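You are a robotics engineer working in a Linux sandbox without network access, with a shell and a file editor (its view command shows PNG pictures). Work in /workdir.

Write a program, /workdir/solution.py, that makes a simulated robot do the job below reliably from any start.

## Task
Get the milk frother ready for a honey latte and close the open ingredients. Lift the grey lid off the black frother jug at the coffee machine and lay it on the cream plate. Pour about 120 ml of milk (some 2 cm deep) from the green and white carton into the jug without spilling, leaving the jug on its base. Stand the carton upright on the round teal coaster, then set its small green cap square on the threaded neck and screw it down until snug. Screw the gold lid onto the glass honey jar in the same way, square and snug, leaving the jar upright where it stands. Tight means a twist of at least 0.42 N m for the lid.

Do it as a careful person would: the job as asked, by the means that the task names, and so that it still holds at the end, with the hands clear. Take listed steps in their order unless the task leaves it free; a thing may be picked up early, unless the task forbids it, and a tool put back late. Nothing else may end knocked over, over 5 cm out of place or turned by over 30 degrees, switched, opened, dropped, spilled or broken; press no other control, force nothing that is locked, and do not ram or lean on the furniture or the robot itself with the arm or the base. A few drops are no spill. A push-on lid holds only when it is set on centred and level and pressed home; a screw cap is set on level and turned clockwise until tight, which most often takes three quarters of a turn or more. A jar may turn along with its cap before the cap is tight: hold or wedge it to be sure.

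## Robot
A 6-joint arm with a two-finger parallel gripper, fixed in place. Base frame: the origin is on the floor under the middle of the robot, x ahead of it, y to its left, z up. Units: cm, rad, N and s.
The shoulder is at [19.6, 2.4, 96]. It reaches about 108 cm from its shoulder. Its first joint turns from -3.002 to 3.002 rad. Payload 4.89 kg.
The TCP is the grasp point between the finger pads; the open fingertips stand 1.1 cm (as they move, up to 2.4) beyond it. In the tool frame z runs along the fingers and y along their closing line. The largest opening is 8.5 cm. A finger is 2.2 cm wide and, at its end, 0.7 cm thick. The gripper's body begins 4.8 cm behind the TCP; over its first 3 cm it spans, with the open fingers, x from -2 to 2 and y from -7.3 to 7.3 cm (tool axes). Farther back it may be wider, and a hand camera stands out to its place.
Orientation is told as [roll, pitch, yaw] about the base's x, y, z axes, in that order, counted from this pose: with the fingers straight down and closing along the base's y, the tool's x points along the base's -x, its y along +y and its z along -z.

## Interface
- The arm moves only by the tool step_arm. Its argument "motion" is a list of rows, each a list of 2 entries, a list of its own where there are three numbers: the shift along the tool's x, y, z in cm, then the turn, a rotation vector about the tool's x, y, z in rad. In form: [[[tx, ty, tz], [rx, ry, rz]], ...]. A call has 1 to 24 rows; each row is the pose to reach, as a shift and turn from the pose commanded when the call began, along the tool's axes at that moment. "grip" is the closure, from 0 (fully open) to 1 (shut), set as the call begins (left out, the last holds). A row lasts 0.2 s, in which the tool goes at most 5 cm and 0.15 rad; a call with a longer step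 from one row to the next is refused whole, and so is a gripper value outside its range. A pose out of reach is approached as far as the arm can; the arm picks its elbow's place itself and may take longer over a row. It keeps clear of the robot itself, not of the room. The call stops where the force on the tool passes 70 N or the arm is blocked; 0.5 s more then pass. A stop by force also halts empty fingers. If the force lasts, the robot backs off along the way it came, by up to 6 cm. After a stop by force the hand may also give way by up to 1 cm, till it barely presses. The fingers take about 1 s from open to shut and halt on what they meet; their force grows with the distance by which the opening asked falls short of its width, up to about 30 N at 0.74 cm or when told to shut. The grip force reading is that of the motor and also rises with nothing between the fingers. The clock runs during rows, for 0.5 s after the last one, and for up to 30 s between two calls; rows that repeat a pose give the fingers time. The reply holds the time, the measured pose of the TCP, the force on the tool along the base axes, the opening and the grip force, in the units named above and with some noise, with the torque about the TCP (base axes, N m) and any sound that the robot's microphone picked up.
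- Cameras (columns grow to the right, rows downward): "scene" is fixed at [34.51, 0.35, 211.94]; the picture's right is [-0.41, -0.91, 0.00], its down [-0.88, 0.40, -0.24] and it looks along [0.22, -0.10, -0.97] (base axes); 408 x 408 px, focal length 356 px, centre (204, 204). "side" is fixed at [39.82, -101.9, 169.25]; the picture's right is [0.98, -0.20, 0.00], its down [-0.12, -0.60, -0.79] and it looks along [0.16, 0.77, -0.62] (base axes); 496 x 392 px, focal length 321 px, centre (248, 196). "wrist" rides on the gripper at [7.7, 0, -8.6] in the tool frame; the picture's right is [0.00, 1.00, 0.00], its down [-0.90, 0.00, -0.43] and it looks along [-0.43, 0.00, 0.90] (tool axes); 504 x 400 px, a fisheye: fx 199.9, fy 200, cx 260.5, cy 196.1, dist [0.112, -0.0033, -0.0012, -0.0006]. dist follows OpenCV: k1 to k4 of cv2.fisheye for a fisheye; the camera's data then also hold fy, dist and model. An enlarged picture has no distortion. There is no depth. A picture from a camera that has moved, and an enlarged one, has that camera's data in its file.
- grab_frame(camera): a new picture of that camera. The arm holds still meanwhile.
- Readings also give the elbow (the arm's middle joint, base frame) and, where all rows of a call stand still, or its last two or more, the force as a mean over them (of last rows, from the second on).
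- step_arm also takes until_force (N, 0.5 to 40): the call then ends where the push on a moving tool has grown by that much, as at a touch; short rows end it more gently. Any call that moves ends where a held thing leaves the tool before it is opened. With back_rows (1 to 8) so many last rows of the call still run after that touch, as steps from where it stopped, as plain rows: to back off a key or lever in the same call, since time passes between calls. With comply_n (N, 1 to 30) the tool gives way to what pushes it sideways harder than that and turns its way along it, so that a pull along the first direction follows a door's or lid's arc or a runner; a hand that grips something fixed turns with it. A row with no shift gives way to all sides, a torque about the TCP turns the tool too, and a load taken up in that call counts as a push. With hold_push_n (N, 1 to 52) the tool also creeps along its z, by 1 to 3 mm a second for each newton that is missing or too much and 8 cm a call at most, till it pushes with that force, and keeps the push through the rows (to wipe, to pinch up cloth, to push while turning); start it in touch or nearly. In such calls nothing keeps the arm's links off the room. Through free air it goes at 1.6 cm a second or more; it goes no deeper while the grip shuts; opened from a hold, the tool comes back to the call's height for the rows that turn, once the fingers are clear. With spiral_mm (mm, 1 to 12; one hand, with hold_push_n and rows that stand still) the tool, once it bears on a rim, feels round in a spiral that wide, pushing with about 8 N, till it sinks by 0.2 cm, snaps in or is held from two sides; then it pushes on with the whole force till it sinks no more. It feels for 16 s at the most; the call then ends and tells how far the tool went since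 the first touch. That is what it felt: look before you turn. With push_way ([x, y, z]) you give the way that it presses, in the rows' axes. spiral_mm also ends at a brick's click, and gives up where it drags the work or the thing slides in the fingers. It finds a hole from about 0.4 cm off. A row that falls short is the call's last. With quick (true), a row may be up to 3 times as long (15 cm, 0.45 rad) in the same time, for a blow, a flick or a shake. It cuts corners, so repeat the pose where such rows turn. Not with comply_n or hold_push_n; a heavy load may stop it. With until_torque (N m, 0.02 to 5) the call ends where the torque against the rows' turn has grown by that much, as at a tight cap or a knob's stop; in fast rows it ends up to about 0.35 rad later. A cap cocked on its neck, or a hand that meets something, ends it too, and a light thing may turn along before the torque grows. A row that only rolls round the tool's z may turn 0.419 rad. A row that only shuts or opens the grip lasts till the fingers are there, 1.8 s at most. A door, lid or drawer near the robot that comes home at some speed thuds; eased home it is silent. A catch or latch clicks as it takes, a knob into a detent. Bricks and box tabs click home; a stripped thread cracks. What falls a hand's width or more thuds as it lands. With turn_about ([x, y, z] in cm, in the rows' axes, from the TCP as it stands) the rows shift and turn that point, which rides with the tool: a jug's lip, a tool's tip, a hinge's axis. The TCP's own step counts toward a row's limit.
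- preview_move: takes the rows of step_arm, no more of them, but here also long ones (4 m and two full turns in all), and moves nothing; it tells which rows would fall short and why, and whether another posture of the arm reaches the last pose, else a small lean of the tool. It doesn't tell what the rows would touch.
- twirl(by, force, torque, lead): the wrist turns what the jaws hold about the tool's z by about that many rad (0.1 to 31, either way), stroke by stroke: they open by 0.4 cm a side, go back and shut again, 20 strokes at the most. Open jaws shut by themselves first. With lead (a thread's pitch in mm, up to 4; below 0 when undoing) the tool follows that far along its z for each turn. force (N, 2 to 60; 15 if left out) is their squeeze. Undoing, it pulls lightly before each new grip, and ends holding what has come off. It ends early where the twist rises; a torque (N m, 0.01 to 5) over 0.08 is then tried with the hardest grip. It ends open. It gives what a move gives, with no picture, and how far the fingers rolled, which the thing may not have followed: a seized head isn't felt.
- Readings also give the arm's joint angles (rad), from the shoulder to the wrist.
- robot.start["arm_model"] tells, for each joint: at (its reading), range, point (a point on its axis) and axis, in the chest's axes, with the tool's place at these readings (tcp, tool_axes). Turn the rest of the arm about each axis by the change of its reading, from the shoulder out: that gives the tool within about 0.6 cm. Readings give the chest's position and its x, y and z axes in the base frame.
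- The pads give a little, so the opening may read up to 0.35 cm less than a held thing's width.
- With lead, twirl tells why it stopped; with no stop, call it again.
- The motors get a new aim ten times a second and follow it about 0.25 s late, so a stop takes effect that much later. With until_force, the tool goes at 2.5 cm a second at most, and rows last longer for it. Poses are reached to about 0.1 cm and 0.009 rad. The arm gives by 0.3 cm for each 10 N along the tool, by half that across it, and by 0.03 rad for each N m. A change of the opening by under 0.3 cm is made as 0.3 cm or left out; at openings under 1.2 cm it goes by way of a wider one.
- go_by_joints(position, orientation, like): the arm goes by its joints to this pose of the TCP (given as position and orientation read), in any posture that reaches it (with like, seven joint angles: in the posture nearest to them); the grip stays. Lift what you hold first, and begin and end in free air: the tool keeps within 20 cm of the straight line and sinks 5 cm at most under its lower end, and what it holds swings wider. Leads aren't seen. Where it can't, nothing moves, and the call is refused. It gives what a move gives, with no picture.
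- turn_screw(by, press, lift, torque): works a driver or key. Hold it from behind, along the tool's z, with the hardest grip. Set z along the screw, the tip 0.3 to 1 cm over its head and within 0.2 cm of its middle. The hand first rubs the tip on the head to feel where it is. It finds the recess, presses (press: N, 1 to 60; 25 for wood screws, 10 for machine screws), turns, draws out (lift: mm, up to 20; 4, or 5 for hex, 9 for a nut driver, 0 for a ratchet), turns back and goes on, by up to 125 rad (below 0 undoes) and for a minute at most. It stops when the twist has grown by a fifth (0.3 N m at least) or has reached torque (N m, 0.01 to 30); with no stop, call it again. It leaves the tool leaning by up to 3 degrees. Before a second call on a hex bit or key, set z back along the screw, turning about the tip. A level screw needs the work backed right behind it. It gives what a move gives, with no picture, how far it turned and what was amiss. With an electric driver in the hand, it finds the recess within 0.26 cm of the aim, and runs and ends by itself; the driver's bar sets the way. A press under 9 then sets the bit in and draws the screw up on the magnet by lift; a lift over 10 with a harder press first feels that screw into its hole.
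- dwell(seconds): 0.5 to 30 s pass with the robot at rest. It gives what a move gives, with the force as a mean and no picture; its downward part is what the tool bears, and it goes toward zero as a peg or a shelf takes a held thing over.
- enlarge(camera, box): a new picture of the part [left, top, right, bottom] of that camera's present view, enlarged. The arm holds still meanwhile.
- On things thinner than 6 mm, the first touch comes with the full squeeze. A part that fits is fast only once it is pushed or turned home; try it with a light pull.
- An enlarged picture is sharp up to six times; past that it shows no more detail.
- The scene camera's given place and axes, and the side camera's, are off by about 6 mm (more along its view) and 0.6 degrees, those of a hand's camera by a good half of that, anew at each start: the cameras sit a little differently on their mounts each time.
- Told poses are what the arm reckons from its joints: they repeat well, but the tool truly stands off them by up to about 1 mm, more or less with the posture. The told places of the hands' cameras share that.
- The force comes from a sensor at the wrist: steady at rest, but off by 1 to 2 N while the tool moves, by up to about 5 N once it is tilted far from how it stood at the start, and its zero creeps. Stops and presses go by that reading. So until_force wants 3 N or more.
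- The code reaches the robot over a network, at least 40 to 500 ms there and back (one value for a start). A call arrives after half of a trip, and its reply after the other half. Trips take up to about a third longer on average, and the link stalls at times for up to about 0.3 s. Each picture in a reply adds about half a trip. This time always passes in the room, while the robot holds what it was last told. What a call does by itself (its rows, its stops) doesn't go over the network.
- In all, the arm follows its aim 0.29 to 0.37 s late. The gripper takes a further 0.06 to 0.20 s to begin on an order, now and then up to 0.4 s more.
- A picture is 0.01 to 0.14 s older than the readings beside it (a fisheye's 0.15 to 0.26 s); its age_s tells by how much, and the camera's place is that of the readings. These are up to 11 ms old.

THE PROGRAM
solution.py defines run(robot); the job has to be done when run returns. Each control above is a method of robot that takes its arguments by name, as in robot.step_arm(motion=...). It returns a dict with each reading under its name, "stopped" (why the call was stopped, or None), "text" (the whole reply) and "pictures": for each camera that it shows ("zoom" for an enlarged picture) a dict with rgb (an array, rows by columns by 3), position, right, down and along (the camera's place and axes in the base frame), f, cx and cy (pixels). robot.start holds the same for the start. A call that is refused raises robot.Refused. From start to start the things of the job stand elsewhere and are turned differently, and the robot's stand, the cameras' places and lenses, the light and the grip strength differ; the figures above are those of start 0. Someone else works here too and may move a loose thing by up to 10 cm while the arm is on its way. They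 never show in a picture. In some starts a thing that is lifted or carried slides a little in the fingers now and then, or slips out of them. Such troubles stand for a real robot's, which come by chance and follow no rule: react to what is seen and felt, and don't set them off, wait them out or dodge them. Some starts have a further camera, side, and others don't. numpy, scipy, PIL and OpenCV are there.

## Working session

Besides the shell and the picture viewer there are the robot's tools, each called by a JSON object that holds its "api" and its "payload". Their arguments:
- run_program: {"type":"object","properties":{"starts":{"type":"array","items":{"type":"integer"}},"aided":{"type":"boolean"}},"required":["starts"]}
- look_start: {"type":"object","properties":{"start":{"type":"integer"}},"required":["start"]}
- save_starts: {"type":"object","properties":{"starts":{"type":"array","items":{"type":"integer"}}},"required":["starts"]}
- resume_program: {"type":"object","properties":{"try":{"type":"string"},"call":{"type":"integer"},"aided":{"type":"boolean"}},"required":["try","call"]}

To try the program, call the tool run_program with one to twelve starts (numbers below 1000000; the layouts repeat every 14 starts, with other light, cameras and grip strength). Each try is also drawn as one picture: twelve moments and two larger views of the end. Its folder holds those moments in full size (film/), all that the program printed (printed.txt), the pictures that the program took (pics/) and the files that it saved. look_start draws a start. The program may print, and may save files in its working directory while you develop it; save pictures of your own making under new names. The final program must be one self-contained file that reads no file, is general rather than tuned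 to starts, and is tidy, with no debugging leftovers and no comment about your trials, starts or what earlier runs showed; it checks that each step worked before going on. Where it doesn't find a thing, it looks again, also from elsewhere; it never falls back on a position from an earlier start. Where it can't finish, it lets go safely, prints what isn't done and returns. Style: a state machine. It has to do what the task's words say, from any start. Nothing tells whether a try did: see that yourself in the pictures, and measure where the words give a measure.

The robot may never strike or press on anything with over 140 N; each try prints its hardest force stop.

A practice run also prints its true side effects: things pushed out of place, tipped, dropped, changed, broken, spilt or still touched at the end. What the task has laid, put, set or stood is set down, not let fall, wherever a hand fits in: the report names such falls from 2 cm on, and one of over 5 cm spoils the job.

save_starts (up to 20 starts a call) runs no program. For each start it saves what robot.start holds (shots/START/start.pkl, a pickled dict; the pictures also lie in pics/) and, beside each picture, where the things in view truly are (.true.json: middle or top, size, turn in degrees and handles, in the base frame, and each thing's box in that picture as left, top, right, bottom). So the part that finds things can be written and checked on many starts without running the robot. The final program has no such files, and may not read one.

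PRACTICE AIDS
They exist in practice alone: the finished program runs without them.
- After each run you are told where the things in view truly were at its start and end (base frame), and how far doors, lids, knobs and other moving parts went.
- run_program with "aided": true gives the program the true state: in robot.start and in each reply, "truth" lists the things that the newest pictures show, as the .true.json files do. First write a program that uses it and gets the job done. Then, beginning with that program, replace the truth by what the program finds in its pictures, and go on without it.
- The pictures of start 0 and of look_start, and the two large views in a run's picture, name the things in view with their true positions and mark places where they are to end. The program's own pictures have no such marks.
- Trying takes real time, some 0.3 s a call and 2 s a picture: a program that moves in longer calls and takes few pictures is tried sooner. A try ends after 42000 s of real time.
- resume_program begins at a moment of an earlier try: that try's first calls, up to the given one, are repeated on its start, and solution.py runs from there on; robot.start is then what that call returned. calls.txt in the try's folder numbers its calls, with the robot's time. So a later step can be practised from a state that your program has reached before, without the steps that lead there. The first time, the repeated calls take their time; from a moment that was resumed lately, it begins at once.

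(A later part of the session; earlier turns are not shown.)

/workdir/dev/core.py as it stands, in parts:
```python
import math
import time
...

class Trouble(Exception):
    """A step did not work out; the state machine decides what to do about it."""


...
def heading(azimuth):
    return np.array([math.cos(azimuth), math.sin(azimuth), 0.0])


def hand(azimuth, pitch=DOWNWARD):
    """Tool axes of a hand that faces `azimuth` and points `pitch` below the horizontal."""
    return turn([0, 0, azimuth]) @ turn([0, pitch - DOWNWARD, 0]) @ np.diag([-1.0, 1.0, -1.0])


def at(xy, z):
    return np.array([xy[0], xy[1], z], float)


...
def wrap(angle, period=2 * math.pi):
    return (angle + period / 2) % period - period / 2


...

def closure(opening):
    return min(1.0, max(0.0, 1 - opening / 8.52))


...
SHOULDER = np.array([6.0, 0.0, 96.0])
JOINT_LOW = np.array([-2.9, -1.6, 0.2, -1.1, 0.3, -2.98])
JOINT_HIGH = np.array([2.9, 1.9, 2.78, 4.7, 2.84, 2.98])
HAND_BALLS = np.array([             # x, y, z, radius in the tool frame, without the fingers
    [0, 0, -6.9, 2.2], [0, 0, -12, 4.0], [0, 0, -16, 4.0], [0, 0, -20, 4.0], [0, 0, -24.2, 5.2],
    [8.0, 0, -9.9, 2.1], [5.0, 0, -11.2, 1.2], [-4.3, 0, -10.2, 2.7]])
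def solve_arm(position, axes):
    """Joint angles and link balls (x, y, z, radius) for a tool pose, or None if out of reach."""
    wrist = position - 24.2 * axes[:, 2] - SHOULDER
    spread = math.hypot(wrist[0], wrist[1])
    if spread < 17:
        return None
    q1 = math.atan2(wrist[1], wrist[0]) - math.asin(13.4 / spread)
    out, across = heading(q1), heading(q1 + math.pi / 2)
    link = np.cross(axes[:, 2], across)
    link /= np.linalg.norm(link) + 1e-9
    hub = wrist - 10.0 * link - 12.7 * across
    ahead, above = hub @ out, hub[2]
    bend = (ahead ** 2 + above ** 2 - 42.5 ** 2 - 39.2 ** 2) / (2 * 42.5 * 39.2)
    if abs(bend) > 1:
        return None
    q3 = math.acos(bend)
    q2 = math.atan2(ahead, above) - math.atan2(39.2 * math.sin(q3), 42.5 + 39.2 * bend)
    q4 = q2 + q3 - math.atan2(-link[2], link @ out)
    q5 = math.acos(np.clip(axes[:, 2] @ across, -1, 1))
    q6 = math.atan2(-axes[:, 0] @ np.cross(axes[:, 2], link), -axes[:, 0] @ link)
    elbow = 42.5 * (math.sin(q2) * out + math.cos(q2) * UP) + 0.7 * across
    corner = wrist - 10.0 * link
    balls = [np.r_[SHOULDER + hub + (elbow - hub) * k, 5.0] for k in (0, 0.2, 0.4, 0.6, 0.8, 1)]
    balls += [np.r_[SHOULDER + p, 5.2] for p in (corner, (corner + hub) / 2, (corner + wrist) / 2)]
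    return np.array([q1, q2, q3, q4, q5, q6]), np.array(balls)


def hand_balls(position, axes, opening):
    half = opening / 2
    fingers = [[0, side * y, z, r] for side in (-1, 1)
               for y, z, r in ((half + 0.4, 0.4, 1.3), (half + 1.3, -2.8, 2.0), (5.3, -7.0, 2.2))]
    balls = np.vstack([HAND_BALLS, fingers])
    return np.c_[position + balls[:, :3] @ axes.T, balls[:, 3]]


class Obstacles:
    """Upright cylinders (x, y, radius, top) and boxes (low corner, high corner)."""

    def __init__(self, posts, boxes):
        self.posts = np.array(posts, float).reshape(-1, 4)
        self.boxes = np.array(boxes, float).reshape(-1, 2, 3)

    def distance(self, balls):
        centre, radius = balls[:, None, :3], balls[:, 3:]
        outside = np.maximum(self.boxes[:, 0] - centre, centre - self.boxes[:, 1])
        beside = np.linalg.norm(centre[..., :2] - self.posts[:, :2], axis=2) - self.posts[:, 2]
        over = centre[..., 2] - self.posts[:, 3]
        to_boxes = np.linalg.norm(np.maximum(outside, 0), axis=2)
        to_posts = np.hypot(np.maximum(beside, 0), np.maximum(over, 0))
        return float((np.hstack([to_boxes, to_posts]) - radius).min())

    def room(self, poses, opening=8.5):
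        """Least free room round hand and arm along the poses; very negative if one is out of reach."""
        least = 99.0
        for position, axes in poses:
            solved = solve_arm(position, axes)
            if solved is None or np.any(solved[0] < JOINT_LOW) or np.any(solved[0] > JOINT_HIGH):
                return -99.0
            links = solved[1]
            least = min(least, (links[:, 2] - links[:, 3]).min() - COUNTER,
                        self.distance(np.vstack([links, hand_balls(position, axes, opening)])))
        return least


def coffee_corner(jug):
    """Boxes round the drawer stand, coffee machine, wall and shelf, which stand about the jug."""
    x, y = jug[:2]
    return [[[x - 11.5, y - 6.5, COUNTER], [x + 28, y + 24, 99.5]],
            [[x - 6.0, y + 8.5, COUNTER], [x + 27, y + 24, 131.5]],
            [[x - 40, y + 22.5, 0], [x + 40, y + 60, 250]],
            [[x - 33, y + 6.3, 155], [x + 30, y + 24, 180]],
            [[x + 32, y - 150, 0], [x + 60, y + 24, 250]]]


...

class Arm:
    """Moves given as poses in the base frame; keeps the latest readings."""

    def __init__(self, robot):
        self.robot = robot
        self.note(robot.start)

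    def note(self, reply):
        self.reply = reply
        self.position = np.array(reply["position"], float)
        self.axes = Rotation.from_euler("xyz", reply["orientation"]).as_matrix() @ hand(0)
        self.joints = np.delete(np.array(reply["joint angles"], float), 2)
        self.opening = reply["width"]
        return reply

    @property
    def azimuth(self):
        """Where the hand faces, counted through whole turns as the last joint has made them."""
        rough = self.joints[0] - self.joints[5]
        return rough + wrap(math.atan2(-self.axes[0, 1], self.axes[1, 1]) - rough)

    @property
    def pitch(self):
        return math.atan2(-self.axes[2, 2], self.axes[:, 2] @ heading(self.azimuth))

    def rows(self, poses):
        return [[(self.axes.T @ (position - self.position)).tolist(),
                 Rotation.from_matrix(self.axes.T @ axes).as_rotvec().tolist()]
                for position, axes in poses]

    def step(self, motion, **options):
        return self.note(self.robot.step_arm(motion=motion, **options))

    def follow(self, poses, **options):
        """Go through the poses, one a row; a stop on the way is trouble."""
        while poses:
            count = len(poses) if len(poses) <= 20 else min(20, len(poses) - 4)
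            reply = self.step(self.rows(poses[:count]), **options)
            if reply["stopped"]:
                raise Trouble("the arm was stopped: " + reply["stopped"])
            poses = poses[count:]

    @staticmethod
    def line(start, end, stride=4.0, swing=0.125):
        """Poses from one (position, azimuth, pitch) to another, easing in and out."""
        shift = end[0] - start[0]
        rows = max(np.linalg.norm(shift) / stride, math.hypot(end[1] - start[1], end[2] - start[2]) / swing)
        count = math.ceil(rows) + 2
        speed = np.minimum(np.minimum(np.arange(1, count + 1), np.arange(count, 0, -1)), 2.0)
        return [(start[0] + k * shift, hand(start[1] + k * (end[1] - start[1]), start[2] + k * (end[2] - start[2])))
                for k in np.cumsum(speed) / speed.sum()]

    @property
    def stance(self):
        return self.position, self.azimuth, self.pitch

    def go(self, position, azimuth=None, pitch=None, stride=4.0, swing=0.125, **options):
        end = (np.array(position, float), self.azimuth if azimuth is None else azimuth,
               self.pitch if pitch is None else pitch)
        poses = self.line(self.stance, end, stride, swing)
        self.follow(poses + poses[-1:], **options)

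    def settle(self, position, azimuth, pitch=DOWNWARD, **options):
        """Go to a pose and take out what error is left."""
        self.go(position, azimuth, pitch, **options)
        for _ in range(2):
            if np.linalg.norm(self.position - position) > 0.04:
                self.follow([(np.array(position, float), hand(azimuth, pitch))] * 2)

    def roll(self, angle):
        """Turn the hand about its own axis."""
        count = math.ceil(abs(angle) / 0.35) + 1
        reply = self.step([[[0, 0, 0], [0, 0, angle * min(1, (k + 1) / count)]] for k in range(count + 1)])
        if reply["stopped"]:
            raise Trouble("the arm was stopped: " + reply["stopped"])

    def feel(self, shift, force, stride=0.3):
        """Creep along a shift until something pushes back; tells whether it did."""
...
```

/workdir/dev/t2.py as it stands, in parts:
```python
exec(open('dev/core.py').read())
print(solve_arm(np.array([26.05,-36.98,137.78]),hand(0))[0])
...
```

View /workdir/dev/m.png

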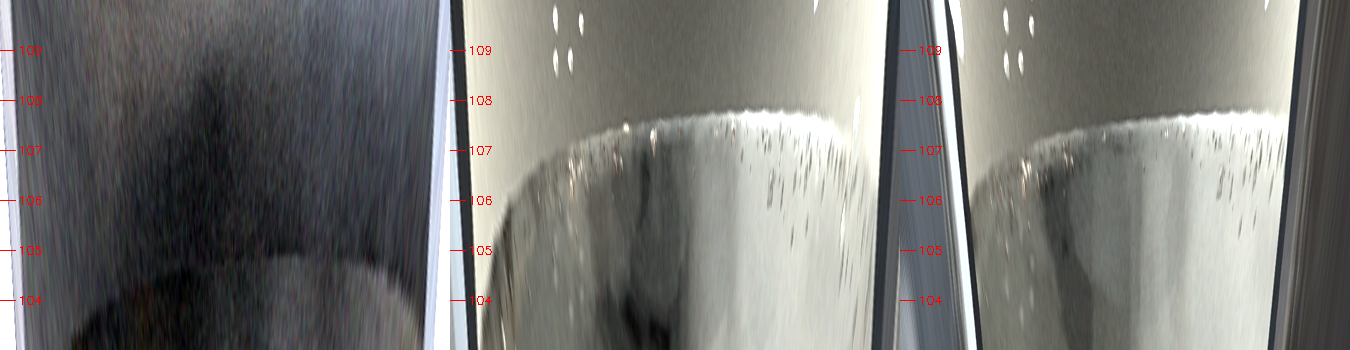

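```bash
cd /workdir
python - <<'EOF'
s=open('dev/core.py').read()
a=s.index('import math'); b=s.index('class Trouble')
head='''"""Gets a milk frother ready, then closes the milk carton and the honey jar.

A state machine (Job) goes through the steps. Everything is found with the wrist camera, and looked
at again just before it is touched. Lengths are in cm, angles in rad, forces in N.
"""
import collections
import heapq
import math
from typing import Callable, NamedTuple

import cv2
import numpy as np
from scipy import ndimage
from scipy.spatial.transform import Rotation

COUNTER = 91.5                       # height of the worktop
WORKTOP = (28.0, 104.0, -78.0, 32.0)  # the part of it that is searched: x from, to, y from, to
TRAVEL = 124.0                       # TCP height that clears everything loose on the worktop
OPEN = 8.52                          # largest opening of the fingers
UP = np.array([0.0, 0.0, 1.0])
DOWNWARD = math.pi / 2               # pitch of a hand that points straight down


'''
s=head+s[b:]
s=s.replace('''def closure(opening):
    return min(1.0, max(0.0, 1 - opening / 8.52))
''','''class Stance(NamedTuple):
    """A pose of the tool in which the fingers close along a level line."""
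    position: np.ndarray
    azimuth: float
    pitch: float = DOWNWARD

    @property
    def pose(self):
        return self.position, hand(self.azimuth, self.pitch)

    def shifted(self, shift):
        return self._replace(position=self.position + shift)

    def toward(self, other, part):
        return Stance(*(mine + part * (theirs - mine) for mine, theirs in zip(self, other)))

    def span(self, other):
        """Distance and turn to another stance."""
        return (np.linalg.norm(other.position - self.position),
                math.hypot(other.azimuth - self.azimuth, other.pitch - self.pitch))

    def line(self, other, stride=4.0, swing=0.125):
        """Poses on the way to another stance, easing in and out."""
        length, angle = self.span(other)
        count = math.ceil(max(length / stride, angle / swing)) + 2
        speed = np.minimum(np.minimum(np.arange(1, count + 1), np.arange(count, 0, -1)), 2.0)
        return [self.toward(other, part).pose for part in np.cumsum(speed) / speed.sum()]
''')
s=s.replace('''    balls += [np.r_[SHOULDER + p, 5.2] for p in (corner, (corner + hub) / 2, (corner + wrist) / 2)]
''','''    balls += [np.r_[SHOULDER + p, 5.2] for p in (corner, (corner + hub) / 2, (corner + wrist) / 2)]
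    balls += [np.r_[SHOULDER + 13.1 * across + elbow * k, 6.2] for k in (0.6, 0.8, 1)]
''')
a=s.index('class Obstacles'); b=s.index('def coffee_corner')
s=s[:a]+'''def stance_at(position, azimuth, pitch=DOWNWARD):
    """A stance whose azimuth is counted so that the last joint stays within half a turn of zero."""
    solved = solve_arm(position, hand(azimuth, pitch))
    rough = solved[0][0] - solved[0][5] if solved else 0.0
    return Stance(position, rough + wrap(azimuth - rough), pitch)


class Obstacles:
    """Upright cylinders (x, y, radius, top) and boxes (low corner, high corner) that the arm must miss."""

    def __init__(self, posts, boxes, opening, load):
        self.posts = np.array(posts, float).reshape(-1, 4)
        self.boxes = np.array(boxes, float).reshape(-1, 2, 3)
        half = opening / 2
        fingers = [[0, side * y, z, r] for side in (-1, 1)
                   for y, z, r in ((half + 0.4, 0.4, 1.3), (half + 1.3, -2.8, 2.0), (5.3, -7.0, 2.2))]
        self.hand = np.vstack([HAND_BALLS, fingers, np.reshape(load, (-1, 4))])

    def distance(self, balls):
        centre, radius = balls[:, None, :3], balls[:, 3:]
        outside = np.maximum(self.boxes[:, 0] - centre, centre - self.boxes[:, 1])
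        beside = np.linalg.norm(centre[..., :2] - self.posts[:, :2], axis=2) - self.posts[:, 2]
        over = centre[..., 2] - self.posts[:, 3]
        to_boxes = np.linalg.norm(np.maximum(outside, 0), axis=2)
        to_posts = np.hypot(np.maximum(beside, 0), np.maximum(over, 0))
        return float((np.hstack([to_boxes, to_posts]) - radius).min(initial=99.0))

    def room(self, poses, least=-99.0):
        """Free room round the arm along the poses; -99 if one is out of reach or has less than `least`."""
        room = 99.0
        for position, axes in poses:
            solved = solve_arm(position, axes)
            if solved is None or np.any(solved[0] < JOINT_LOW) or np.any(solved[0] > JOINT_HIGH):
                return -99.0
            links = solved[1]
            balls = np.c_[position + self.hand[:, :3] @ axes.T, self.hand[:, 3]]
            room = min(room, (links[:, 2] - links[:, 3]).min() - COUNTER, self.distance(np.vstack([links, balls])))
            if room < least:
                return -99.0
        return room

    def choose(self, options, ample=3.0, least=0.3):
        """The first of the options (each a list of stances) with ample room, else the roomiest."""
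        best = None
        for stances in options:
            poses = [stances[0].pose] + [pose for a, b in zip(stances, stances[1:]) for pose in a.line(b, 4.0, 0.3)]
            room = self.room(poses, least)
            if room >= ample:
                return stances
            if room > least:
                best, least = stances, room
        if best is None:
            raise Trouble("there is no room for the hand")
        return best

    def route(self, start, goal):
        """The stances of a short, free way: straight, or over stops higher up and nearer to the robot."""
        needed = min(2.5, self.room([start.pose, goal.pose]) - 0.3)
        stops = [goal]
        for base in (start, goal, start.toward(goal, 0.5)):
            inward = -heading(math.atan2(base.position[1], base.position[0] - SHOULDER[0]))
            for back in (0, 8, 18):
                for height in {max(base.position[2], z) for z in (0, 108, 114, 120, TRAVEL + 2, 132)}:
                    position = at(base.position + back * inward, height)
                    stops += [end._replace(position=position) for end in (start, goal)]
        stops = [stop for stop in stops if self.room([stop.pose]) >= needed]

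        def cost(a, b):
            length, angle = a.span(b)
            return length + 8 * angle + 8

        queue, reached = [(0.0, 0.0, (index,)) for index in range(min(1, len(stops)))], set()
        queue += [(cost(start, stop) + cost(stop, goal), cost(start, stop), (index,))
                  for index, stop in enumerate(stops) if index]
        heapq.heapify(queue)
        while queue and needed > -20:
            _, spent, way = heapq.heappop(queue)
            here, before = stops[way[-1]], stops[way[-2]] if len(way) > 1 else start
            if way[-1] in reached or self.room(before.line(here, 3.0), needed) < needed:
                continue
            if way[-1] == 0:
                return [stops[index] for index in way]
            reached.add(way[-1])
            for index, stop in enumerate(stops):
                if index not in reached and len(way) < 4:
                    total = spent + cost(here, stop)
                    heapq.heappush(queue, (total + (cost(stop, goal) if index else 0), total, way + (index,)))
        raise Trouble("there is no free way for the arm")


'''+s[b:]
a=s.index('def hand_balls'); b=s.index('def stance_at'); s=s[:a]+s[b:]
a=s.index('class Arm:')
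s=s[:a]+'''class Arm:
    """Moves given as poses in the base frame; keeps the latest readings."""

    def __init__(self, robot):
        self.robot = robot
        self.note(robot.start)

    def note(self, reply):
        self.reply = reply
        self.position = np.array(reply["position"], float)
        self.axes = Rotation.from_euler("xyz", reply["orientation"]).as_matrix() @ hand(0)
        self.joints = np.delete(np.array(reply["joint angles"], float), 2)
        self.opening = reply["width"]
        return reply

    @property
    def stance(self):
        """The present stance, its azimuth counted through whole turns as the last joint has made them."""
        rough = self.joints[0] - self.joints[5]
        azimuth = rough + wrap(math.atan2(-self.axes[0, 1], self.axes[1, 1]) - rough)
        return Stance(self.position, azimuth, math.atan2(-self.axes[2, 2], self.axes[:, 2] @ heading(azimuth)))

    def rows(self, poses):
        return [[(self.axes.T @ (position - self.position)).tolist(),
                 Rotation.from_matrix(self.axes.T @ axes).as_rotvec().tolist()]
                for position, axes in poses]

    def step(self, motion, **options):
        return self.note(self.robot.step_arm(motion=motion, **options))

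    def follow(self, poses, **options):
        """Go through the poses, one a row; a stop on the way is trouble."""
        while poses:
            count = len(poses) if len(poses) <= 22 else min(22, len(poses) - 4)
            reply = self.step(self.rows(poses[:count]), **options)
            if reply["stopped"]:
                raise Trouble("the arm was stopped: " + reply["stopped"])
            poses = poses[count:]

    def go(self, *stances, stride=4.0):
        """Go in straight lines through the stances."""
        poses = [pose for a, b in zip((self.stance,) + stances, stances) for pose in a.line(b, stride)]
        self.follow(poses + poses[-1:])
        length, angle = self.stance.span(stances[-1])
        if length > 1.0 or angle > 0.06:
            raise Trouble("the arm fell short of its aim")

    def settle(self, stance, stride=2.0):
        """Go to a stance nearby and take out what error is left."""
        self.go(stance, stride=stride)
        for _ in range(2):
            length, angle = self.stance.span(stance)
            if length > 0.04 or angle > 0.004:
                self.follow([stance.pose] * 2)

    def feel(self, shift, force, stride=0.3):
        """Creep along a shift until something pushes back; tells whether it did."""
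        count = min(24, max(2, math.ceil(np.linalg.norm(shift) / stride)))
        poses = [(self.position + shift * (k + 1) / count, self.axes) for k in range(count)]
        return bool(self.step(self.rows(poses), until_force=force)["stopped"])

    def grip(self, opening):
        self.step([STILL] * 2, grip=min(1.0, max(0.0, 1 - opening / OPEN)))

    def weigh(self, seconds=0.5):
        """Mean downward force on the tool while the arm rests."""
        return -self.note(self.robot.dwell(seconds=seconds))["mean force"][2]


'''
s=s.replace('''class Arm:
    """Moves''','''STILL = [[0, 0, 0], [0, 0, 0]]       # a row in which the tool stays where it is


class Arm:
    """Moves''')
open('dev/core.py','w').write(s)
EOF
grep -n "hold_push\|until_torque\|spiral" dev/e*.py | head -20; cat dev/e5.py | head -30
```

```text
dev/e2.py:26:        d=a.take(robot.step_arm(motion=[[[0,0,0],[0,0,0.1*(k+1)]] for k in range(4)],hold_push_n=25,until_torque=0.6)); a.show('turn'); print(d['joint angles'][6]); tr(d,('lid','preserve jar'))
dev/e3.py:9:    d=a.take(robot.step_arm(motion=[[[0,0,0],[0,0,0.24*(k+1)]] for k in range(24)],hold_push_n=12,until_torque=0.15)); brief(a,'turn',tt(d,'lid',6.1),tt(d,'preserve jar')); print(d['text'])
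dev/e3.py:13:      d=a.take(robot.step_arm(motion=[[[0,0,0],[0,0,0]]]*6,hold_push_n=F)); brief(a,'press')
dev/e3.py:15:        d=a.take(robot.step_arm(motion=[[[0,0,0],[0,0,0.02*(k+1)]] for k in range(4)],hold_push_n=F)); brief(a,'turn',tt(d,'lid',6.1),tt(d,'preserve jar'))
dev/e3.py:26:        d=a.take(robot.step_arm(motion=[[[0,0,0],[0,0,0.1*(k+1)]] for k in range(4)],hold_push_n=10)); brief(a,'turn',tt(d,'lid',2.7),tt(d,'milk carton'))
import pickle
def side(az,p): return rz(az)@ry(-(math.pi/2-p))@R0
def weigh(a,t=2):
    d=a.take(a.r.dwell(seconds=t)); return d['mean force']
def run(robot):
    a=Arm(robot)
    S={'side':robot.grab_frame(camera='side')['pictures']['side'],'scene':robot.grab_frame(camera='scene')['pictures']['scene']}
    J=np.array([72,19.2,116.8])
    p=math.radians(27); az=math.radians(-3); A=rz(az)[:,0]; R=side(az,p)
    lip=R.T@(0.6*A+[0,0,114.8-103.5]+rz(az)[:,1]*1.0)
    def pose(th):
        Rr=rx(-th)@side(0,p); t=max(th,math.radians(50))
        L=J+[0,-1.5,1+(2.45+3*math.cos(t))/math.sin(t)]
        k=max(0,1-th/math.radians(50)); L=L+[0,-9*k,2*k]
        return L-Rr@lip,Rr
    w0=weigh(a)[2]; print(w0)
    th=60
    while th<100:
        th+=1.5
        a.rows([pose(math.radians(th))]); 
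        ws=[weigh(a,1)[2] for _ in range(3)]
        extra=[l for l in a.d['text'].split('\n') if not l.startswith(('clock','pos','ori','wri','mean','tor','wid','grip','joint','elb','chest'))]
        print(th,a.d['clock'],np.round(np.array(ws)-w0,2),extra)
        if ws[-1]-w0>0.15: zoom(robot,'scene',S['scene'],J+[0,-2,0],9)
        if ws[-1]-w0>1.3: break
    for i in range(6): print(a.d['clock'],round(weigh(a,2)[2]-w0,2))
    a.rows([pose(math.radians(t)) for t in np.linspace(th,60,8)[1:]]); print('back',weigh(a)[2]-w0,weigh(a)[2]-w0)
    a.rows([pose(math.radians(t)) for t in np.linspace(60,0,16)[1:]]); print('up',weigh(a),weigh(a),tt(a.d,'milk carton'))
    zoom(robot,'scene',S['scene'],J+[0,0,-4],9)
    print([t for t in a.d['truth'] if 'jug' in t['name'] or 'carton' in t['name']])
```

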